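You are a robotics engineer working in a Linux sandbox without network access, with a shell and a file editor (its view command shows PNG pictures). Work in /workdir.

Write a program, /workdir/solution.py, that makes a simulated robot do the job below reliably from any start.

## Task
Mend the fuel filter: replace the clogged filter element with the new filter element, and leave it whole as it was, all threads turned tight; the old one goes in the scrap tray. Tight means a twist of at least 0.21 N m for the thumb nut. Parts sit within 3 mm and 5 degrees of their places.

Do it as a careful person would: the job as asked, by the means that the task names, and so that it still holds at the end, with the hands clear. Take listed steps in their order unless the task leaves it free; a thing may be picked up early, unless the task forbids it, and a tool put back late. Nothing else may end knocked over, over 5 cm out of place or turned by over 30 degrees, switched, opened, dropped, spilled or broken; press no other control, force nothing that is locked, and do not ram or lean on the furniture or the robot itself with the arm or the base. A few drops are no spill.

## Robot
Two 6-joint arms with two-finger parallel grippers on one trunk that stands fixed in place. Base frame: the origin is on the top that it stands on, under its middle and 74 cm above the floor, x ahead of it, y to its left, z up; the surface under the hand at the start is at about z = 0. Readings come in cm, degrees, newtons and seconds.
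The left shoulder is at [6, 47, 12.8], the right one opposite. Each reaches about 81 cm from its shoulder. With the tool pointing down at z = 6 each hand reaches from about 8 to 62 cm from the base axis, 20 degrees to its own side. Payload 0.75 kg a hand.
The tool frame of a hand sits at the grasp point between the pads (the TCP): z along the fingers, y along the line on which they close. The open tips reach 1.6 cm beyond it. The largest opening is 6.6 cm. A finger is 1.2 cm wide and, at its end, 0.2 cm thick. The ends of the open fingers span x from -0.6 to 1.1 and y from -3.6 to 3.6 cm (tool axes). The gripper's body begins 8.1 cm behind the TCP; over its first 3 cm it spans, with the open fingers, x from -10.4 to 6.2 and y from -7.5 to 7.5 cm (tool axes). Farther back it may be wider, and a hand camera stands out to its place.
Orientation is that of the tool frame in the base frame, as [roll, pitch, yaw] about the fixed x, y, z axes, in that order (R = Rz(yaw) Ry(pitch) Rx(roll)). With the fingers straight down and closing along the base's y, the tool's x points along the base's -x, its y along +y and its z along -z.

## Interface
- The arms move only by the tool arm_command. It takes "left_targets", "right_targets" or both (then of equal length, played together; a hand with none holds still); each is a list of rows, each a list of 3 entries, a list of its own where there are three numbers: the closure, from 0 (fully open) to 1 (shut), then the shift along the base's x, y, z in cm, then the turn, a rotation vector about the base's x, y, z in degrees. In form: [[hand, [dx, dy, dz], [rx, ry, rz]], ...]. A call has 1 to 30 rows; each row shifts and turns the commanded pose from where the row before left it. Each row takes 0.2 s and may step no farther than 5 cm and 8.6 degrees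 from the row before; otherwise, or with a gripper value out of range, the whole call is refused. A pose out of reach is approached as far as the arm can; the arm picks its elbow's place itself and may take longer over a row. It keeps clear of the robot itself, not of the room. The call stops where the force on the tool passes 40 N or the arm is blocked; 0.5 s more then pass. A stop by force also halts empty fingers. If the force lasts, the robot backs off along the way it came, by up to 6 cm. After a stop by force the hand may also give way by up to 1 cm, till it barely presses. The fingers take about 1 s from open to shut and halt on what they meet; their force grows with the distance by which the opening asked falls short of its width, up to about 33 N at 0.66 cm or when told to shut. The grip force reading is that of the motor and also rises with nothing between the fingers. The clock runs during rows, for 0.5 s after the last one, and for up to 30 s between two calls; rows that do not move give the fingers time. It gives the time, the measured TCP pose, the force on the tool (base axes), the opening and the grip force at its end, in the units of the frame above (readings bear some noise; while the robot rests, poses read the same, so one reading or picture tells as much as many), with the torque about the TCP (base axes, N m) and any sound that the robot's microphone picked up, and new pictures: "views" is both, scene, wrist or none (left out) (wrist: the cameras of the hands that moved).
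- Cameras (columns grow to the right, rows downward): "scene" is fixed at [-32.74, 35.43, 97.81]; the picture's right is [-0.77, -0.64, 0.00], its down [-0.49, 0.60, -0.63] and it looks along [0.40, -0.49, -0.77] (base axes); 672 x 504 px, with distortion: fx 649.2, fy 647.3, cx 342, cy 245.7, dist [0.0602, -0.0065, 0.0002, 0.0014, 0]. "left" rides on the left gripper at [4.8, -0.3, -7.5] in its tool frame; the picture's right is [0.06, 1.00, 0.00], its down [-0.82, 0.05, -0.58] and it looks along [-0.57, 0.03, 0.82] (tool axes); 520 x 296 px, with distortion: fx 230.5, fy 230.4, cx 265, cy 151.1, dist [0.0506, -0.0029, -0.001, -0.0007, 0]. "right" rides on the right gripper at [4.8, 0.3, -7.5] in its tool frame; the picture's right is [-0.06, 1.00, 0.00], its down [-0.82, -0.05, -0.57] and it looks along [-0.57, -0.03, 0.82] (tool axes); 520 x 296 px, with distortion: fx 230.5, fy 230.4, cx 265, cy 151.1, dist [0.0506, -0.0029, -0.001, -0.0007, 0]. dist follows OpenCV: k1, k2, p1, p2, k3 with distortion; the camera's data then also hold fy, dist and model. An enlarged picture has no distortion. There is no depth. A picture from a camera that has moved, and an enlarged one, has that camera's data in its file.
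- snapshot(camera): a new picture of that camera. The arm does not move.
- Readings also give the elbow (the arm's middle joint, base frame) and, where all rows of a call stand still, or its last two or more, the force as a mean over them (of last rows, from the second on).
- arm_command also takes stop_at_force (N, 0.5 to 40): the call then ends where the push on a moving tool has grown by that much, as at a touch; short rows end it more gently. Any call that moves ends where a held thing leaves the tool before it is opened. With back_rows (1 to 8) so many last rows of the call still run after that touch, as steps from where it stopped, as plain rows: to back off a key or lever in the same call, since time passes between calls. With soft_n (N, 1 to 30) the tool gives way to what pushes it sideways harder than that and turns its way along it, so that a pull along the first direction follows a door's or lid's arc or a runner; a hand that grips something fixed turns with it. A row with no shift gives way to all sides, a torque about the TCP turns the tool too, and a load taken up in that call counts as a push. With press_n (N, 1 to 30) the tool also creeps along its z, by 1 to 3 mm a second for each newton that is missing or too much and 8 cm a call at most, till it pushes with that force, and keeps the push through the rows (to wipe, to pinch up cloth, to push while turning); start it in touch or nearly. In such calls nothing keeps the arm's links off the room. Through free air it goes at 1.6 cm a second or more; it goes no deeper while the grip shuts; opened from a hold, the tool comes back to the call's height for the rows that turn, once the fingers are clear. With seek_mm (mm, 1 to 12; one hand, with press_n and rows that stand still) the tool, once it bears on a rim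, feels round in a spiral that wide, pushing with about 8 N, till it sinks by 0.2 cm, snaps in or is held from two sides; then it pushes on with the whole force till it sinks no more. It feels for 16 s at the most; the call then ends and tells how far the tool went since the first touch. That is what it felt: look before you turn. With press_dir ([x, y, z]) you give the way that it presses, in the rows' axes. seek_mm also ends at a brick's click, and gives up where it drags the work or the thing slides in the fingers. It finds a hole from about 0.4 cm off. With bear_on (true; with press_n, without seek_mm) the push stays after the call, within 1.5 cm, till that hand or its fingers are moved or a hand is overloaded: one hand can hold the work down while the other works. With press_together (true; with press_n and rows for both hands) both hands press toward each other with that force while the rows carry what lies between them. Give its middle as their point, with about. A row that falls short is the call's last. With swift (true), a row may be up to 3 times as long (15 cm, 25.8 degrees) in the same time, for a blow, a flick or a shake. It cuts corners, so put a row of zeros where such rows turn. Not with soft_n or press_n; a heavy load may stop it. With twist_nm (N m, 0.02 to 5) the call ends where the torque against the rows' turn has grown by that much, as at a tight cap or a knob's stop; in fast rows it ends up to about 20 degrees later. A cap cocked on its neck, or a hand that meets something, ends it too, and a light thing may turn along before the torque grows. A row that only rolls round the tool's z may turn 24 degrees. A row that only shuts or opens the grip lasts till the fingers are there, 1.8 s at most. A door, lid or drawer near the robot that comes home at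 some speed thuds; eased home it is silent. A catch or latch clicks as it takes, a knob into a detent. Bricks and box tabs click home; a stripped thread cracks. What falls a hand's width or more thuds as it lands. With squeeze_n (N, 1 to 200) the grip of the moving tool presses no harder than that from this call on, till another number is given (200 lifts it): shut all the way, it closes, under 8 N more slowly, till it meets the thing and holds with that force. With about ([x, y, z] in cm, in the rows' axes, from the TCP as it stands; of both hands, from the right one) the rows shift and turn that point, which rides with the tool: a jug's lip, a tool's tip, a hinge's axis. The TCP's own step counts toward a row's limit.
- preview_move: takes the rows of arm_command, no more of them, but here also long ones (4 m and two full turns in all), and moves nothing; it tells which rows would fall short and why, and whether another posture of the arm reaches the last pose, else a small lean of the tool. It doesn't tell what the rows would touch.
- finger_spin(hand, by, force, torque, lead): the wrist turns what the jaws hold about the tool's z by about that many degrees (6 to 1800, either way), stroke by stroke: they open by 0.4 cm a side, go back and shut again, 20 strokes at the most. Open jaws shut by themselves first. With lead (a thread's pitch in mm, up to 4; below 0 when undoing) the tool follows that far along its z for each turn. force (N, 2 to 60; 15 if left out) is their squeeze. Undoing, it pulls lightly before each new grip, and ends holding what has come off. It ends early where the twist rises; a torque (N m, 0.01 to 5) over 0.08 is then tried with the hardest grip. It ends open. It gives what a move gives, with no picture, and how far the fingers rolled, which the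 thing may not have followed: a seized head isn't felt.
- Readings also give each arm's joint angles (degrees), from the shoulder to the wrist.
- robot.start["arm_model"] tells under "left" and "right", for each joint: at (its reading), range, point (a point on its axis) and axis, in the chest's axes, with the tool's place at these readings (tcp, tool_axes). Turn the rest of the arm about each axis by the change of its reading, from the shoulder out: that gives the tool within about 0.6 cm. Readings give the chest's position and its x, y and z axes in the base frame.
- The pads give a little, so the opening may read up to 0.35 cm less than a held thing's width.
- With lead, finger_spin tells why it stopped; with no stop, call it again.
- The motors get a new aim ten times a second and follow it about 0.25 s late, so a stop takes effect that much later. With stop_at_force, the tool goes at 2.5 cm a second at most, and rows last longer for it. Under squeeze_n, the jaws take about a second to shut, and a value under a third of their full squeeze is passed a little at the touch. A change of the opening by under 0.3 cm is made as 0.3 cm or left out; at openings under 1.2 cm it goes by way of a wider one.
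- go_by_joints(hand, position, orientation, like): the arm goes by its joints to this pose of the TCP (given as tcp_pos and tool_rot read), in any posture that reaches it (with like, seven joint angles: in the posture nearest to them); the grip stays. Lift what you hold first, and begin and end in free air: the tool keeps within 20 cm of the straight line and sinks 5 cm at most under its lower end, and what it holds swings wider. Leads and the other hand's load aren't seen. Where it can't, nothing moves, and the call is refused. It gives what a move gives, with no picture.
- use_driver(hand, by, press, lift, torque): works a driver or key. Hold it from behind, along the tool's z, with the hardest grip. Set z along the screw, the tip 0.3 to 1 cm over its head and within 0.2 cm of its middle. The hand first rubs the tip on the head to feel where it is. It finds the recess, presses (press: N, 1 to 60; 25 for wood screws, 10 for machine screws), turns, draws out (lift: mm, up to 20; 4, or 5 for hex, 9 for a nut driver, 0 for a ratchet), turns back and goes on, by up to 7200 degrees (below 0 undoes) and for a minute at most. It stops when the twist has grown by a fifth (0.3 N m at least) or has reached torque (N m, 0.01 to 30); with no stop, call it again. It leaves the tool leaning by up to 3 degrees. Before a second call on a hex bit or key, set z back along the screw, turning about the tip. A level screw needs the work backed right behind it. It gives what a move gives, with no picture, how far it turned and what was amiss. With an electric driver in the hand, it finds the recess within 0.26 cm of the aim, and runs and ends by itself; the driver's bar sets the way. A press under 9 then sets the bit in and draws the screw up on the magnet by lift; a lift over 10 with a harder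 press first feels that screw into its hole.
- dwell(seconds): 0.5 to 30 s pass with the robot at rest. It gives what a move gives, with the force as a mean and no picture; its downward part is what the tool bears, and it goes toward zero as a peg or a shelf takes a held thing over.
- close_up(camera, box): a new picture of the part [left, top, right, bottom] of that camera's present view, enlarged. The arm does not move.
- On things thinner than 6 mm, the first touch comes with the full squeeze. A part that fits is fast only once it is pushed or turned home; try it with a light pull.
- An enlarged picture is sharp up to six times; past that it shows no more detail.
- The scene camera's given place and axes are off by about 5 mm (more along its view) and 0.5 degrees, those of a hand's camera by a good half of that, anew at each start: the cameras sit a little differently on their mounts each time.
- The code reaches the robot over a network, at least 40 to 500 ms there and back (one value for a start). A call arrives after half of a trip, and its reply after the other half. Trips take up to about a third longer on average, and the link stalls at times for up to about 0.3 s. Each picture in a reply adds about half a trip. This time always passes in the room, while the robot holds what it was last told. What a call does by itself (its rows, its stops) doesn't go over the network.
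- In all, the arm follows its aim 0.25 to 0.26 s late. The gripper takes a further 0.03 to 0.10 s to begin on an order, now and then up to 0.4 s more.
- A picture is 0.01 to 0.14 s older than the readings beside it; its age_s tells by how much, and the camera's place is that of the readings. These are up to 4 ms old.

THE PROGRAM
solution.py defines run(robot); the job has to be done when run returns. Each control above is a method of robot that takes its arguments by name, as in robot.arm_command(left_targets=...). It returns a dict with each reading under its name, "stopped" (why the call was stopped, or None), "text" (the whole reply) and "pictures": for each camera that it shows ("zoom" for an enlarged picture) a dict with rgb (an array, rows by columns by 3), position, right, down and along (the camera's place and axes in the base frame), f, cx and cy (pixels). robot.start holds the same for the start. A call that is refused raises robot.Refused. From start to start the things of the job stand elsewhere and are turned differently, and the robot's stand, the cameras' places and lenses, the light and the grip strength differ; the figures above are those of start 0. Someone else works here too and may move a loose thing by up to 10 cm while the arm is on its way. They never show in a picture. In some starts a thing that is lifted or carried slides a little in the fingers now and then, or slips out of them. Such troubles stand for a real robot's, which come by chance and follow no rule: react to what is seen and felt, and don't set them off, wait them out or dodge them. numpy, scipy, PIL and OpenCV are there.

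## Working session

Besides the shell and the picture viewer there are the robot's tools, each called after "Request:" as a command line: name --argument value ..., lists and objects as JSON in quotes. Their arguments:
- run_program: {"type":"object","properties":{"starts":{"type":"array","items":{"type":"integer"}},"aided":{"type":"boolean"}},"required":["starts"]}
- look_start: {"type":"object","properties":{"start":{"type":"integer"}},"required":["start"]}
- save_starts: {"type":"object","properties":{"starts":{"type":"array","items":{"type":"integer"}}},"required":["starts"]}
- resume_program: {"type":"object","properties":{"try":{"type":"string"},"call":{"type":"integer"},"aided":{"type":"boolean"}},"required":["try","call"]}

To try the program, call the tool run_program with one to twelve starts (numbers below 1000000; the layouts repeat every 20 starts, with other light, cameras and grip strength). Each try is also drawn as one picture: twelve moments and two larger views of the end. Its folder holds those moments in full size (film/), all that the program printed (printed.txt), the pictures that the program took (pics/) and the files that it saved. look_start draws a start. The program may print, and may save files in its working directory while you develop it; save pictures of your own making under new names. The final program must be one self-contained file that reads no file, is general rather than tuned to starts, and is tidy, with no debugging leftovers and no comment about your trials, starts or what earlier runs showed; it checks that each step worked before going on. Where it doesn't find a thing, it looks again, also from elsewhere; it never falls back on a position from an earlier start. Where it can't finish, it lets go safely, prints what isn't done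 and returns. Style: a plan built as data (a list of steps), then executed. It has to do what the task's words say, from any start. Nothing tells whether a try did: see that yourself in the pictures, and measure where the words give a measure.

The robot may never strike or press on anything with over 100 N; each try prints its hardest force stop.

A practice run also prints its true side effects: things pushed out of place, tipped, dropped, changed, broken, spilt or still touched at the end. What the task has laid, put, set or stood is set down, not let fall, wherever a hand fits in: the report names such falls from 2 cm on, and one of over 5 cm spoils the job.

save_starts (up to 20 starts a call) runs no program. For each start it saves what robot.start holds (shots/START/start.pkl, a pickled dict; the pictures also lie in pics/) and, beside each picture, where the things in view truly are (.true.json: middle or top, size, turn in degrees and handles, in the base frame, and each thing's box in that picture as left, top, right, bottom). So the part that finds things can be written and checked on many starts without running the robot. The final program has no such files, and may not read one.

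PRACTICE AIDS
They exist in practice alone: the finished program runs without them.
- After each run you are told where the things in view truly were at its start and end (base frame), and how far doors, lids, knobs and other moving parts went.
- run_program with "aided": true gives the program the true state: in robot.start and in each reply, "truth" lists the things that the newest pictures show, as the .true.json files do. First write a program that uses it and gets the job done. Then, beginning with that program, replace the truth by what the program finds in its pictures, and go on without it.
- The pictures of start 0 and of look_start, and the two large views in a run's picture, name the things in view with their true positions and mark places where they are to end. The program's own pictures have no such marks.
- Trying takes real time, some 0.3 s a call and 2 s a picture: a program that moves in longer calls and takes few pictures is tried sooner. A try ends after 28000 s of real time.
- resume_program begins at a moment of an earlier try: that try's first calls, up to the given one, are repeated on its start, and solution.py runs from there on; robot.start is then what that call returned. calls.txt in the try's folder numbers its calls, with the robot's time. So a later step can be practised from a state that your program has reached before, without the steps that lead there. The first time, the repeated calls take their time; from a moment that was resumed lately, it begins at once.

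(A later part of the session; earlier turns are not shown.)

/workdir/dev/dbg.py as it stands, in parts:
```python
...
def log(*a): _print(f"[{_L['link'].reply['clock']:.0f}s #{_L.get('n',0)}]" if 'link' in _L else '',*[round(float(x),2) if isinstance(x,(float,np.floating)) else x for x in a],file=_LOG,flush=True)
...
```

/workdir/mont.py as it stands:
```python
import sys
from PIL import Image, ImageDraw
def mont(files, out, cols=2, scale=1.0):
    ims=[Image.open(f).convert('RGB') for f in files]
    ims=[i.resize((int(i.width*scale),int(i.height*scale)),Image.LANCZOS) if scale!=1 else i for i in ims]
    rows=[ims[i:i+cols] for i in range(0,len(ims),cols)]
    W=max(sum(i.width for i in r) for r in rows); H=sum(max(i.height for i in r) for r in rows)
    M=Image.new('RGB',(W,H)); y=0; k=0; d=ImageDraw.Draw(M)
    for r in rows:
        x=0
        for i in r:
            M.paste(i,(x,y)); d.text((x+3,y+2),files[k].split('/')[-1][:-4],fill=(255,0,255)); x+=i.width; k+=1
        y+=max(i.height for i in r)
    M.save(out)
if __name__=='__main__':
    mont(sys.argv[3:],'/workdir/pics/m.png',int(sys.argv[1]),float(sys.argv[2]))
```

```bash
cd /workdir; cat > dev/lgs.sh <<'EOF'
#!/bin/bash
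# short log
sed 's/  */ /g;s/\[ /[/g;s/ \]/]/g;s/thumb nut/nut/;s/^\[[0-9]*s /[/' /workdir/runs/$1*/log.txt | awk -v p="$2" 'p==""||f||$0~p{f=1;print}' | grep -v -E "${5:-settle|travel|roll|advance|cal f|TRUTH|matches}" | head -${3:-60} | cut -c1-${4:-190}
EOF
chmod +x dev/lgs.sh; dev/lgs.sh 034_start109 "lay nut 90" 125 170
```

```text
[#210] ===== lay nut 90
[#210] next move nut right grip tilt 50 w 3.1 to [21. -34.5 1.61] lean 90 to 0 goal cpu 7.5
[#215] measure nut 2.5 True (0.79, [0.09, -0.11, 0.14, -0.46, 0.3, 0.0]) [30.04 -30.04 1.04] lean 0 to 142 true [29.6, -30.1, 0.9] tilt 0 yaw -103.0
[#217] measure nut 0.8 True (0.78, [-0.03, -0.05, 0.03, -0.64, 0.31, 0.0]) [30.01 -30.09 1.06] lean 0 to 142 true [29.6, -30.1, 0.9] tilt 0 yaw -103.0
[#227] measure nut 0.6 True (0.88, [-0.09, -0.05, -0.02, -0.53, 0.52, 0.0]) [29.91 -30.15 1.04] lean 0 to 142 true [29.6, -30.1, 0.9] tilt 0 yaw -103.0
[#232] closed nut 3.02 32.7
[#237] hold nut [0.91, 0.9, 0.91] d [-0.01 0.01 0.01 0.02 1.05 -0.02] [21.22 -34.34 4.88] lean 89 to -1 true [20.8, -34.4, 4.7] tilt 88 yaw -100.0
[#247] released nut 1 [21. -34.54 1.76] lean 90 to 0
[#256] judge [20.88 -34.09 1.61] lean 90 to 0 score 0.95 [0.98, 0.9, 0.94]
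[#256] judge [21.09 -34.05 1.61] lean 90 to -177 score 0.34 [0.34, 0.28, 0.34]
[#256] judge [20.94 -34.21 1.61] lean 90 to 31 score 0.34 [0.32, 0.36, 0.33]
[#256] inspected nut [21.3 -34.2 1.61] True [20.88 -34.09 1.61] lean 90 to 0 true [20.6, -34.2, 1.6] tilt 90 yaw 90.0
[#256] ===== lay nut 180
[#256] next move nut right grip tilt 90 w 3.1 to [31.5 -30. 1.61] lean 90 to 45 STOP cpu 7.1
[#260] measure nut 2.5 True (0.9, [0.07, -0.0, 0.02, -0.0, 0.48, -0.26]) [20.95 -34.09 1.62] lean 90 to 0 true [20.6, -34.2, 1.6] tilt 90 yaw 90.0
[#262] measure nut 0.8 True (0.87, [0.01, 0.02, 0.1, -0.0, 0.61, -0.11]) [20.96 -34.07 1.73] lean 90 to -0 true [20.6, -34.2, 1.6] tilt 90 yaw 90.0
[#272] measure nut 0.6 True (0.81, [0.01, 0.01, -0.0, 0.0, 0.55, -0.16]) [20.97 -34.07 1.73] lean 90 to -0 true [20.6, -34.2, 1.6] tilt 90 yaw 90.0
[#273] closed nut 3.11 33.2
[#277] hold nut [0.84, 0.84, 0.82] d [-0.06 0. -0.01 -0. 1.57 -0.05] [31.58 -30.08 4.9] lean 91 to 46 true [31.2, -30.3, 4.9] tilt 90 yaw 138.0
[#288] released nut 1 [31.47 -30. 1.62] lean 90 to 45
[#295] inspected nut [31.47 -30. 1.61] False true [30.8, -29.8, 1.6] tilt 90 yaw 135.0
[#312] calibrated left [27.07 -15.3 0.] 89.55 true [14.8, -4.8, 2.9]
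[#319] inspected nut [55.8 8.7 1.61] False true [30.8, -29.8, 1.6] tilt 90 yaw 135.0
[#327] judge [31.08 -29.68 1.61] lean 90 to 45 score 0.89 [0.88, 0.92, 0.87]
[#327] judge [31.48 -29.33 1.61] lean 89 to -136 score 0.52 [0.62, 0.43, 0.39]
[#327] judge [31.02 -29.48 1.61] lean 90 to 13 score 0.31 [0.26, 0.36, 0.29]
[#327] inspected nut [31.5 -29.7 1.61] True [31.08 -29.68 1.61] lean 90 to 45 true [30.8, -29.8, 1.6] tilt 90 yaw 135.0
[#327] next move nut right grip tilt 140 w 3.1 to [21. -34.5 0.9] lean 180 to 0 goal cpu 6.5
[#331] measure nut 2.5 False (0.44, [0.29, 0.16, 0.04, 0.34, -0.34, 0.3]) [31.08 -29.68 1.61] lean 90 to 45 true [30.8, -29.8, 1.6] tilt 90 yaw 135.0
[#331] PRINT lay nut 180: the nut is not where it was
[#341] inspected nut [56.4 8.4 1.61] False true [30.8, -29.8, 1.6] tilt 90 yaw 135.0
[#349] judge [31.09 -29.68 1.61] lean 90 to 45 score 0.87 [0.85, 0.91, 0.84]
[#349] judge [31.46 -29.34 1.61] lean 88 to -137 score 0.49 [0.56, 0.43, 0.34]
[#349] judge [31.73 -29.54 1.61] lean 90 to 135 score 0.29 [0.2, 0.26, 0.33]
[#349] inspected nut [31.5 -29.7 1.61] True [31.09 -29.68 1.61] lean 90 to 45 true [30.8, -29.8, 1.6] tilt 90 yaw 135.0
[#349] next move nut right grip tilt 140 w 3.1 to [21. -34.5 0.9] lean 180 to 0 goal cpu 5.8
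[#353] measure nut 2.5 True (0.48, [0.26, 0.11, 0.09, -0.05, 0.05, -1.0]) [31.35 -29.57 1.7] lean 90 to 44 true [30.8, -29.8, 1.6] tilt 90 yaw 135.0
[#360] measure nut 0.8 False (0.31, [-0.17, -0.11, 0.06, -0.04, 0.04, 0.52]) [31.35 -29.57 1.7] lean 90 to 44 true [30.8, -29.8, 1.6] tilt 90 yaw 135.0
[#360] PRINT lay nut 180: the nut is not where it was
[#370] inspected nut [56.4 9.3 1.61] False true [30.8, -29.8, 1.6] tilt 90 yaw 135.0
[#377] judge [31.06 -29.67 1.61] lean 90 to 45 score 0.86 [0.85, 0.89, 0.82]
[#377] judge [31.46 -29.31 1.61] lean 89 to -136 score 0.51 [0.58, 0.43, 0.38]
[#377] judge [31.03 -29.44 1.61] lean 90 to 14 score 0.31 [0.24, 0.35, 0.31]
[#377] inspected nut [31.5 -29.7 1.61] True [31.06 -29.67 1.61] lean 90 to 45 true [30.8, -29.8, 1.6] tilt 90 yaw 135.0
[#377] next move nut right grip tilt 140 w 3.1 to [21. -34.5 0.9] lean 180 to 0 goal cpu 5.1
[#381] measure nut 2.5 False (0.44, [0.27, 0.09, 0.08, 0.17, -0.17, 1.04]) [31.06 -29.67 1.61] lean 90 to 45 true [30.8, -29.8, 1.6] tilt 90 yaw 135.0
[#381] PRINT lay nut 180: the nut is not where it was
[#381] ===== set down what the hands hold
[#381] ===== nut back
[#391] inspected nut [56.4 9.3 1.61] False true [30.8, -29.8, 1.6] tilt 90 yaw 135.0
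[#398] judge [31.09 -29.7 1.61] lean 90 to 45 score 0.84 [0.75, 0.9, 0.8]
[#398] judge [31.32 -29.48 1.61] lean 89 to -136 score 0.47 [0.62, 0.42, 0.42]
[#398] judge [31.12 -28.81 1.61] lean 90 to -39 score 0.27 [0.27, 0.3, 0.32]
[#398] inspected nut [31.5 -29.4 1.61] True [31.09 -29.7 1.61] lean 90 to 45 true [30.8, -29.8, 1.6] tilt 90 yaw 135.0
[#398] next move nut right grip tilt 90 w 3.1 to [28.5 -40.5 1.61] lean 90 to 0 STOP cpu 4.7
[#402] measure nut 2.5 True (0.93, [0.04, 0.03, -0.0, 0.09, -0.09, -0.83]) [31.13 -29.67 1.6] lean 90 to 44 true [30.8, -29.8, 1.6] tilt 90 yaw 135.0
[#404] measure nut 0.8 True (0.89, [-0.0, 0.01, 0.02, -0.1, 0.1, 0.23]) [31.13 -29.66 1.63] lean 90 to 44 true [30.8, -29.8, 1.6] tilt 90 yaw 135.0
[#415] measure nut 0.6 True (0.82, [0.02, 0.01, -0.0, -0.21, 0.22, 0.2]) [31.15 -29.66 1.62] lean 90 to 45 true [30.8, -29.8, 1.6] tilt 90 yaw 135.0
[#416] closed nut 3.04 33.0
[#420] hold nut [0.87, 0.84, 0.84] d [-0.04 -0. -0.1 0. 0.44 -0.] [28.71 -40.43 4.55] lean 91 to -0 true [28.3, -40.5, 4.5] tilt 90 yaw 90.0
[#433] released nut 1 [28.62 -40.56 1.61] lean 90 to -1
[#440] judge [28.56 -39.84 1.61] lean 90 to -0 score 0.89 [0.84, 0.94, 0.83]
[#440] judge [29.12 -39.84 1.61] lean 90 to 179 score 0.55 [0.38, 0.48, 0.62]
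[#440] judge [28.75 -39.69 1.61] lean 91 to -40 score 0.3 [0.35, 0.28, 0.2]
[#440] inspected nut [28.62 -40.56 1.61] True [28.56 -39.84 1.61] lean 90 to -0 true [28.2, -39.9, 1.6] tilt 90 yaw 89.0
[#440] next move nut right grip tilt 50 w 3.1 to [31.5 -30. 0.9] lean 0 to 0 goal cpu 5.4
[#444] measure nut 2.5 True (0.82, [0.04, -0.05, -0.0, -0.0, 0.67, -0.31]) [28.6 -39.88 1.6] lean 90 to -0 true [28.2, -39.9, 1.6] tilt 90 yaw 89.0
[#446] measure nut 0.8 True (0.82, [0.02, -0.01, 0.01, 0.0, 0.52, -0.04]) [28.62 -39.89 1.61] lean 90 to -0 true [28.2, -39.9, 1.6] tilt 90 yaw 89.0
[#456] measure nut 0.6 True (0.9, [0.01, 0.01, 0.12, 0.0, 0.76, -0.16]) [28.63 -39.88 1.73] lean 90 to -1 true [28.2, -39.9, 1.6] tilt 90 yaw 89.0
[#457] closed nut 3.04 32.9
[#463] hold nut [0.87, 0.89, 0.48] d [0.11 -0. -0.2 -0.15 0.81 0.18] [31.16 -30.38 3.68] lean 2 to 66 true [30.8, -30.3, 3.5] tilt 1 yaw -159.0
[#476] released nut 1 [31.76 -29.86 1.05] lean 1 to -108
[#477] ===== lay cover 90
[#477] next move cover right grip tilt -30 w 3.1 to [37.5 -24. 3.7] lean 90 to -120 goal cpu 6.1
[#482] measure cover 2.5 True (0.61, [-0.01, -0.18, -0.18, -0.11, 0.74, 0.0]) [14.88 -4.74 2.72] lean 0 to 119 true [14.8, -4.8, 2.9] tilt 0 yaw -68.0
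[#485] measure cover 0.8 True (0.68, [-0.05, 0.02, 0.03, -1.25, 1.15, -0.0]) [14.84 -4.72 2.75] lean 0 to 119 true [14.8, -4.8, 2.9] tilt 0 yaw -68.0
[#497] measure cover 0.6 True (0.61, [0.03, 0.04, 0.04, 0.39, 1.23, -0.0]) [14.87 -4.68 2.79] lean 0 to 119 true [14.8, -4.8, 2.9] tilt 0 yaw -68.0
[#498] closed cover 3.14 32.8
[#503] hold cover [0.69, 0.46, 0.45] d [0.01 -0.01 0.03 0.08 -1.58 0.05] [37.77 -24.31 6.27] lean 90 to -120 true [37.3, -24.5, 6.2] tilt 88 yaw -57.0
[#515] released cover 1 [37.38 -23.82 3.73] lean 91 to -120
[#524] judge [36.31 -23.33 3.7] lean 91 to -119 score 0.9 [0.72, 0.95, 0.89]
[#524] judge [37.23 -21.72 3.7] lean 90 to 61 score 0.59 [0.51, 0.61, 0.58]
[#524] judge [35.85 -22.39 3.7] lean 90 to -178 score 0.31 [0.29, 0.34, 0.14]
[#524] inspected cover [37.2 -22.5 3.7] True [36.31 -23.33 3.7] lean 91 to -119 true [36.0, -23.4, 3.7] tilt 90 yaw -30.0
[#524] ===== lay cover 180
[#524] next move cover right grip tilt -70 w 3.1 to [22.5 -34.5 3.7] lean 90 to -135 STOP cpu 5.1
[#528] measure cover 2.5 True (0.74, [0.11, 0.13, -0.03, -0.51, 0.41, -0.31]) [36.42 -23.21 3.67] lean 91 to -120 true [36.0, -23.4, 3.7] tilt 90 yaw -30.0
[#530] measure cover 0.8 True (0.77, [0.01, 0.01, 0.04, -0.63, 0.54, 0.13]) [36.43 -23.2 3.71] lean 91 to -119 true [36.0, -23.4, 3.7] tilt 90 yaw -30.0
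[#546] measure cover 0.6 True (0.61, [-0.01, -0.02, 0.05, -0.84, 0.23, 0.03]) [36.42 -23.22 3.76] lean 91 to -119 true [36.0, -23.4, 3.7] tilt 90 yaw -30.0
[#548] closed cover 3.09 32.7
[#552] hold cover [0.6, 0.39, 0.59] d [-0.07 0. -0.05 0.13 0.5 -0.04] [22.19 -34.36 6.89] lean 89 to -135 true [21.8, -34.5, 6.7] tilt 89 yaw -49.0
[#563] released cover 1 [22.82 -34.41 3.71] lean 91 to -135
[#570] inspected cover [22.82 -34.41 3.7] False true [22.5, -34.5, 3.7] tilt 90 yaw -45.0
[#578] judge [22.77 -34.43 3.7] lean 90 to -135 score 0.93 [0.95, 0.92, 0.93]
[#578] judge [24.09 -33.12 3.7] lean 90 to 45 score 0.68 [0.68, 0.61, 0.7]
[#578] judge [23.23 -34.12 3.18] lean 140 to -126 score 0.3 [0.29, 0.33, 0.21]
[#578] inspected cover [24. -33.6 2.9] True [22.77 -34.43 3.7] lean 90 to -135 true [22.5, -34.5, 3.7] tilt 90 yaw -45.0
[#578] next move cover right grip tilt -140 w 0.4 to [15. -4.5 2.9] lean 180 to 0 goal cpu 4.9
[#582] measure cover 2.5 True (0.7, [-0.1, -0.07, -0.17, 0.66, -0.53, 0.12]) [22.68 -34.5 3.53] lean 90 to -135 true [22.5, -34.5, 3.7] tilt 90 yaw -45.0
[#584] measure cover 0.8 True (0.78, [0.03, 0.02, 0.01, 0.45, -0.73, -0.05]) [22.7 -34.48 3.54] lean 90 to -135 true [22.5, -34.5, 3.7] tilt 90 yaw -45.0
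[#598] measure cover 0.6 True (0.78, [0.02, 0.04, 0.06, 0.21, -0.55, -0.15]) [22.73 -34.43 3.6] lean 90 to -136 true [22.5, -34.5, 3.7] tilt 90 yaw -45.0
[#604] closed cover 0.33 32.9
[#609] hold cover [0.51, 0.61, 0.36] d [0.1 -0.06 -0.05 -0.04 -1.65 -0.27] [14.36 -5.14 5.7] lean 179 to -102 true [14.2, -5.2, 5.6] tilt 173 yaw 27.0
[#621] released cover 1 [15.22 -4.44 3.01] lean 179 to 90
[#630] judge [15.33 -3.91 2.9] lean 180 to -142 score 0.67 [0.67, 0.68, 0.64]
[#630] judge [16.57 -4.13 3.18] lean 139 to -7 score 0.41 [0.51, 0.31, 0.32]
[#630] judge [16.25 -3.2 3.7] lean 91 to 37 score 0.39 [0.4, 0.38, 0.34]
[#630] inspected cover [15.9 -4.5 3.18] True [15.33 -3.91 2.9] lean 180 to -142 true [15.3, -4.1, 2.9] tilt 180 yaw 24.0
[#630] ===== cover back
[#630] next move cover right grip tilt -140 w 0.4 to [30. -40.5 3.7] lean 90 to 135 STOP cpu 4.1
[#634] measure cover 2.5 True (0.53, [-0.21, -0.13, -0.05, 0.23, -0.53, 0.0]) [15.12 -4.04 2.85] lean 180 to -142 true [15.3, -4.1, 2.9] tilt 180 yaw 24.0
[#637] measure cover 0.8 True (0.59, [0.2, 0.31, -0.05, 0.68, 1.4, -3.66]) [15.32 -3.72 2.8] lean 180 to -146 true [15.3, -4.1, 2.9] tilt 180 yaw 24.0
[#651] measure cover 0.6 True (0.64, [0.05, -0.02, 0.02, 0.7, 0.57, 1.1]) [15.36 -3.75 2.82] lean 180 to -145 true [15.3, -4.1, 2.9] tilt 180 yaw 24.0
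[#654] closed cover 0.43 33.4
[#659] hold cover [0.41, 0.36, 0.25] d [0.1 -0.07 -0.09 -0.24 -1. 0.13] [30.49 -40.4 7.26] lean 93 to 135 true [30.3, -40.5, 7.6] tilt 96 yaw -32.0
[#672] released cover 1 [29.99 -40.41 3.36] lean 90 to 135
[#680] inspected cover [29.99 -40.41 3.7] False true [29.5, -41.1, 3.6] tilt 90 yaw 44.0
[#688] judge [29.92 -41.02 3.7] lean 90 to 135 score 0.96 [0.93, 1.0, 0.84]
[#688] judge [31.22 -42.34 3.7] lean 90 to -45 score 0.7 [0.69, 0.72, 0.55]
[#688] judge [30.26 -41.85 3.18] lean 139 to -108 score 0.34 [0.25, 0.35, 0.36]
[#688] inspected cover [30.3 -42.3 3.7] True [29.92 -41.02 3.7] lean 90 to 135 true [29.5, -41.1, 3.6] tilt 90 yaw 44.0
[#688] next move cover right grip tilt -40 w 3.1 to [15. -4.5 2.9] lean 0 to 0 goal cpu 3.8
[#693] measure cover 2.5 True (0.65, [-0.03, 0.03, -0.04, -0.49, -0.48, -0.14]) [29.89 -40.99 3.66] lean 90 to 135 true [29.5, -41.1, 3.6] tilt 90 yaw 44.0
[#695] measure cover 0.8 True (0.63, [0.0, 0.01, 0.03, -0.63, -0.63, -0.35]) [29.89 -40.99 3.7] lean 90 to 134 true [29.5, -41.1, 3.6] tilt 90 yaw 44.0
[#709] measure cover 0.6 True (0.59, [0.04, -0.02, -0.0, -0.65, -0.63, -1.18]) [29.93 -41. 3.69] lean 90 to 133 true [29.5, -41.1, 3.6] tilt 90 yaw 44.0
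```

```bash
cd /workdir; dev/lgs.sh 034_start109 "#710" 60 150 "settle|travel|roll|advance|cal f|TRUTH|matches|measure|judge" | head -0; dev/lgs.sh 034_start104 "lay nut 90" 300 165 "settle|travel|roll|advance|cal f|TRUTH|matches|measure.*True|judge" | grep -v "=====" | head -72; cd runs/034_start109/fits; python3 /workdir/mont.py 3 1.1 $(ls 331_*.jpg | tail -1) $(ls 360_*.jpg | tail -1) $(ls 637_*.jpg | tail -1) $(ls 659_*.jpg | head -1) $(ls 609_*.jpg | head -1) $(ls 630_*.jpg | head -1)
```

```text
[#221] next move nut left grip tilt 0 w 3.1 to [15. 27. 0.9] lean 0 to 0 STOP cpu 8.8
[#242] closed nut 3.08 32.7
[#246] hold nut [0.68, 0.49, 0.57] d [-0.12 0.04 0.31 0.03 0.65 0.] [14.93 26.81 3.65] lean 1 to -77 true [14.9, 27.3, 3.8] tilt 0 yaw -89.0
[#259] released nut 1 [14.96 27.06 0.72] lean 0 to 13
[#266] inspected nut [14.96 27.06 0.9] False true [14.9, 27.5, 0.9] tilt 0 yaw -89.0
[#274] inspected nut [53.7 2.7 1.61] False true [14.9, 27.5, 0.9] tilt 0 yaw -89.0
[#281] inspected nut [14.7 27.9 1.61] True [14.91 27.33 0.9] lean 1 to -84 true [14.9, 27.5, 0.9] tilt 0 yaw -89.0
[#281] next move nut left grip tilt -40 w 3.1 to [31.5 -21. 1.61] lean 90 to 120 goal cpu 8.4
[#304] closed nut 3.08 32.5
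[#308] hold nut [0.88, 0.83, 0.86] d [0.02 0.03 -0.01 -0.39 1.1 -0.33] [31.95 -20.52 4.82] lean 88 to 121 true [32.1, -20.3, 4.8] tilt 89 yaw 31.0
[#322] released nut 1 [31.62 -21.16 1.69] lean 91 to 120
[#338] calibrated right [26.83 5.01 0.] -268.81 true [16.5, 15.3, 2.9]
[#346] inspected nut [32.1 -21. 1.61] True [32.03 -20.97 1.61] lean 91 to 121 true [32.0, -20.9, 1.6] tilt 90 yaw 30.0
[#346] next move nut right grip tilt -130 w 3.1 to [31.5 -10.5 0.9] lean 180 to 0 goal cpu 6.5
[#372] closed nut 3.04 32.9
[#377] hold nut [0.94, 0.29, 0.92] d [-0.1 -0. 0.06 -0.4 0.31 0.48] [31.56 -10.5 3.86] lean 178 to -99 true [31.8, -10.4, 3.9] tilt 178 yaw -154.0
[#391] released nut 1 [31.68 -10.19 0.86] lean 179 to 62
[#402] inspected nut [49.2 18.9 1.61] False true -
[#409] inspected nut [31.5 -10.5 1.61] True [31.99 -9.98 0.9] lean 178 to 154 true -
[#409] next move nut right grip tilt 140 w 3.1 to [31.5 -19.5 1.61] lean 90 to 90 STOP cpu 5.1
[#430] closed nut 3.04 32.9
[#435] hold nut [0.48, 0.49, 0.42] d [0.02 -0.02 -0.02 -0.43 -2.85 -0.37] [31.52 -19.74 4.34] lean 88 to 91 true [31.8, -19.6, 4.5] tilt 90 yaw 1.0
[#449] released nut 1 [31.59 -19.3 1.48] lean 89 to 90
[#457] inspected nut [31.59 -19.3 1.61] False true [31.7, -19.2, 1.6] tilt 90 yaw 0.0
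[#467] inspected nut [49.5 20.1 1.61] False true [31.7, -19.2, 1.6] tilt 90 yaw 0.0
[#474] inspected nut [31.5 -19.5 1.61] True [31.78 -19.22 1.61] lean 89 to 92 true [31.7, -19.2, 1.6] tilt 90 yaw 0.0
[#474] next move nut right grip tilt 50 w 3.1 to [13.5 3. 0.9] lean 0 to 0 goal cpu 5.6
[#497] closed nut 3.04 32.7
[#501] hold nut [0.9, 0.89, 0.9] d [0.12 -0. -0.01 0.24 1.73 -0.28] [13.76 2.34 3.37] lean 4 to 120 true [14.0, 2.9, 3.2] tilt 2 yaw 4.0
[#513] STOPPED arm_command stopped in row 1 (right hand): the arm was blocked (hand on something outside); the commanded pose is now the measured one
[#513] PRINT nut back: the right arm was stopped
[#513] next move nut right grip tilt 50 w 3.1 to [31.5 -10.5 0.9] lean 0 to 0 STOP cpu 5.6
[#517] hold nut [0.89, 0.89, 0.44] d [0.12 -0. -0.02 0.27 1.83 -0.32] [31.56 -10.89 2.66] lean 2 to 43 true [32.0, -10.4, 2.7] tilt 1 yaw -39.0
[#532] released nut 1 [31.59 -10.24 0.85] lean 1 to -121
[#540] inspected nut [31.59 -10.24 0.9] True [32.04 -9.78 0.9] lean 1 to -30 true [32.1, -9.8, 0.9] tilt 0 yaw -37.0
[#540] next move nut right grip tilt 0 w 3.1 to [13.5 3. 0.9] lean 0 to 0 goal cpu 0.5
[#556] closed nut 3.04 32.8
[#557] STOPPED arm_command stopped in row 7 (right hand): the held thing left the tool; the commanded pose is now the measured one
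[#558] released nut 3 [31.86 -9.74 3.78] lean 1 to -32
[#558] PRINT nut back: the nut slipped out of the fingers
[#566] inspected nut [31.8 -9.9 1.61] True [32.02 -9.77 0.9] lean 1 to -32 true [32.0, -9.8, 0.9] tilt 0 yaw -36.0
[#566] next move nut right grip tilt 0 w 3.1 to [13.5 3. 0.9] lean 0 to 0 goal cpu 0.5
[#586] closed nut 3.04 32.6
[#587] STOPPED arm_command stopped in row 12 (right hand): the held thing left the tool; the commanded pose is now the measured one
[#588] released nut 3 [32.08 -9.62 6.64] lean 2 to -46
[#588] PRINT nut back: the nut slipped out of the fingers
[#588] next move cover left grip tilt -50 w 3.1 to [13.5 3. 3.7] lean 90 to 120 goal cpu 5.4
[#618] closed cover 3.11 33.3
[#623] hold cover [0.6, 0.3, 0.32] d [-0.12 0.01 0.09 0.01 0.38 0.01] [13.41 3.41 5.69] lean 88 to 120 true [13.6, 3.7, 5.5] tilt 87 yaw 24.0
[#636] released cover 1 [13.39 2.9 3.43] lean 90 to 119
[#645] inspected cover [13.8 5.4 3.7] True [12.67 4.85 3.18] lean 138 to 165 true [12.8, 5.0, 3.1] tilt 138 yaw 113.0
[#645] next move cover left grip tilt -140 w 0.4 to [13.5 19.5 2.9] lean 180 to 0 goal cpu 1.0
[#672] closed cover 0.38 33.1
[#676] hold cover [0.62, 0.62, 0.24] d [0.27 -0.11 0.12 0.11 -4.04 -0.3] [13.11 19.55 5.4] lean 176 to -150 true [13.4, 20.1, 5.4] tilt 175 yaw 23.0
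[#688] released cover 1 [13.38 19.34 2.9] lean 179 to -94
[#697] inspected cover [13.8 18.6 2.9] True [13.57 19.62 2.9] lean 180 to -53 true [13.7, 19.8, 2.9] tilt 180 yaw 24.0
[#697] next move cover right grip tilt 140 w 0.4 to [31.5 -21. 3.7] lean 90 to 90 STOP cpu 3.8
[#730] closed cover 0.35 33.2
[#735] hold cover [0.87, 0.58, 0.82] d [-0.24 -0.02 0.26 -0.04 1.5 -0.02] [31.18 -21.29 5.81] lean 93 to 91 true [31.4, -21.2, 6.0] tilt 91 yaw -178.0
[#748] released cover 1 [31.55 -20.86 3.56] lean 89 to 90
[#756] inspected cover [31.55 -20.86 3.7] False true [29.6, -20.9, 3.7] tilt 90 yaw -179.0
[#764] inspected cover [29.7 -21.3 3.7] True [29.62 -21.01 3.7] lean 90 to 92 true [29.6, -20.9, 3.7] tilt 90 yaw -179.0
[#764] next move cover right grip tilt 50 w 3.1 to [13.5 3. 2.9] lean 0 to 0 goal cpu 3.8
[#789] closed cover 3.11 33.1
[#791] STOPPED arm_command stopped in row 22 (right hand): the held thing left the tool; the commanded pose is now the measured one
[#791] SOUND heard thud
[#792] released cover 3 [13.55 2.76 12.32] lean 1 to 99
[#792] PRINT cover back: the cover slipped out of the fingers
[#804] inspected cover [14.4 -0.6 2.9] True [14.13 -0.74 2.9] lean 0 to -127 true [14.4, -0.6, 2.9] tilt 0 yaw 164.0
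[#804] next move cover left grip tilt 0 w 3.1 to [13.5 19.5 2.9] lean 0 to 0 goal cpu 0.4
[#826] closed cover 3.11 33.0
[#830] hold cover [0.83, 0.84, 0.31] d [-0.01 0.01 0.09 0.09 -0.5 0.] [13.27 19.5 5.25] lean 0 to -63 true [13.4, 19.8, 5.1] tilt 0 yaw 168.0
```

View /workdir/pics/m.png

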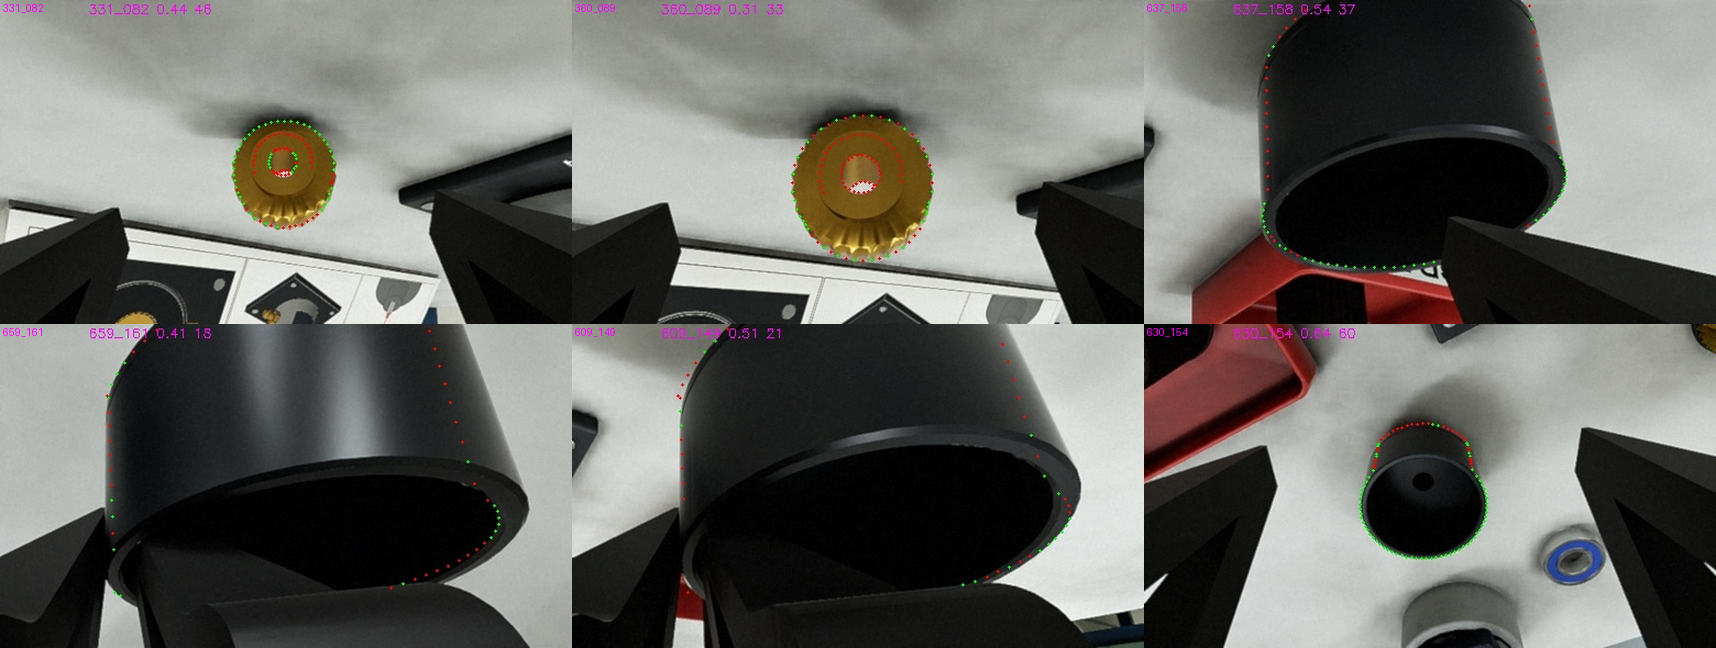

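```bash
cd /workdir; dev/lgs.sh 034_start104 "#497" 8 220 "xx"; grep -h "TRUTH moved new" runs/034_start104/log.txt | head -3;  ls runs/034_start104/film | head -20 | tr '\n' ' '; dev/lgs.sh 034_start109 "#710" 60 150 "settle|travel|roll|advance|cal f|TRUTH|matches|judge" | head -0; dev/lgs.sh 034_start109 "lay new" 60 170 "settle|travel|roll|advance|cal f|TRUTH|matches";  dev/lgs.sh 034_start104 "lay new" 60 170 "settle|travel|roll|advance|cal f|TRUTH|matches|measure.*True|judge"
```

```text
[#497] closed nut 3.04 32.7
[#499] travel right [13.84 2.14 5.4] tilt 50 j6 -110 err [0. -0.31 -0.44 -0.97 -0.42 0.25]
[#501] hold nut [0.9, 0.89, 0.9] d [0.12 -0. -0.01 0.24 1.73 -0.28] [13.76 2.34 3.37] lean 4 to 120 true [14.0, 2.9, 3.2] tilt 2 yaw 4.0
[#506] settle [-0.06 0.03 -0.02 0.04 0.06 0.39] F [-0.7 -1.1 0.3]
[#513] STOPPED arm_command stopped in row 1 (right hand): the arm was blocked (hand on something outside); the commanded pose is now the measured one
[#513] PRINT nut back: the right arm was stopped
[#513] next move nut right grip tilt 50 w 3.1 to [31.5 -10.5 0.9] lean 0 to 0 STOP cpu 5.6
[#515] travel right [31.21 -11.31 5.45] tilt 52 j6 -139 err [0.07 -0.3 -0.9 -0.69 0.68 -0.53]
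[1567s #887]    TRUTH moved new filter element [10.5 -5.1  5.4] -> [11.  -5.3  2.7] tilt 90
00_0s.png 01_55s.png 02_96s.png 03_151s.png 04_243s.png 05_383s.png 06_595s.png 07_740s.png 08_919s.png 09_1135s.png 10_1400s.png 11_1659s.png [#735] ===== lay new 90
[#735] next move new element right grip tilt 50 w 5.3 to [22.5 -34.5 2.7] lean 90 to 0 goal cpu 3.3
[#740] measure new element 2.5 True (0.73, [0.1, -0.19, 0.24, 1.36, 0.28, 0.05]) [16.63 -24.59 4.34] lean 0 to -172 true [16.3, -24.6, 4.1] tilt 0 yaw 92.0
[#746] measure new element 0.8 True (0.77, [-0.02, -0.03, -0.0, 1.37, 0.26, 0.06]) [16.62 -24.62 4.33] lean 0 to -172 true [16.3, -24.6, 4.1] tilt 0 yaw 92.0
[#759] measure new element 0.6 True (0.53, [0.05, 0.08, -0.02, 2.67, 0.2, 0.11]) [16.66 -24.54 4.31] lean 0 to -172 true [16.3, -24.6, 4.1] tilt 0 yaw 92.0
[#765] closed new element 5.29 33.7
[#770] hold new element [0.66, 0.41, 0.68] d [0.03 0.01 -0.09 0.09 -1.84 -0.1] [23.18 -34.77 6.09] lean 85 to -1 true [22.8, -34.9, 5.9] tilt 87 yaw -57.0
[#781] released new element 1 [22.4 -34.58 2.97] lean 90 to 0
[#791] judge [22.38 -34.26 2.7] lean 92 to -0 score 0.87 [0.88, 0.86, 0.7]
[#791] judge [22.47 -33.69 2.7] lean 88 to 168 score 0.24 [0.23, 0.25, 0.2]
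[#791] judge [22.56 -35.37 2.7] lean 90 to 37 score 0.2 [0.17, 0.21, 0.21]
[#791] inspected new element [21.9 -34.5 2.7] True [22.38 -34.26 2.7] lean 92 to -0 true [22.0, -34.4, 2.7] tilt 90 yaw -90.0
[#791] ===== new back
[#791] next move new element right grip tilt 50 w 5.3 to [15. -15. 4.1] lean 0 to 0 goal cpu 3.0
[#796] measure new element 2.5 True (0.78, [0.05, -0.11, 0.2, -0.01, -2.23, 0.48]) [22.43 -34.37 2.9] lean 92 to 0 true [22.0, -34.4, 2.7] tilt 90 yaw -90.0
[#798] measure new element 0.8 True (0.75, [0.01, 0.01, 0.02, 0.01, -2.33, 0.14]) [22.44 -34.36 2.92] lean 92 to 0 true [22.0, -34.4, 2.7] tilt 90 yaw -90.0
[#811] measure new element 0.6 True (0.76, [0.02, -0.01, -0.07, 0.01, -1.45, -0.06]) [22.46 -34.37 2.85] lean 92 to 0 true [22.0, -34.4, 2.7] tilt 90 yaw -90.0
[#812] closed new element 5.19 32.7
[#817] hold new element [0.57, 0.58, 0.6] d [-0. 0.03 -0.04 -0.12 -3.39 0.14] [14.06 -14.85 7.09] lean 3 to -74 true [13.9, -15.0, 6.9] tilt 1 yaw 80.0
[#830] released new element 1 [15.15 -14.71 4.23] lean 1 to -89
[#831] ===== take the hands away
[#841] ===== lay new 90
[#841] next move new element right grip tilt -40 w 5.3 to [10.5 -6. 2.7] lean 90 to 60 goal cpu 4.1
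[#867] closed new element 5.21 33.2
[#871] hold new element [0.7, 0.81, 0.56] d [0.01 0.02 -0.18 0.08 -4.04 0.09] [9.94 -5.49 5.96] lean 93 to -120 true [10.5, -5.1, 5.4] tilt 87 yaw -29.0
[#884] released new element 1 [10.5 -5.85 2.82] lean 91 to -120
[#893] inspected new element [11.4 -6. 2.7] True [10.8 -5.43 2.7] lean 90 to 60 true [11.0, -5.3, 2.7] tilt 90 yaw -32.0
[#893] ===== new back
[#893] next move new element left grip tilt 50 w 5.3 to [15. 7.5 4.1] lean 0 to 0 goal cpu 3.4
[#918] closed new element 5.18 33.2
[#923] hold new element [0.57, 0.61, 0.49] d [0.09 -0.03 -0.08 0.32 -1.49 -0.38] [14.63 7.59 6.87] lean 2 to 79 true [14.9, 7.8, 6.6] tilt 178 yaw 159.0
[#932] released new element 1 [15.13 7.15 4.55] lean 1 to 124
[#933] ===== take the hands away
```

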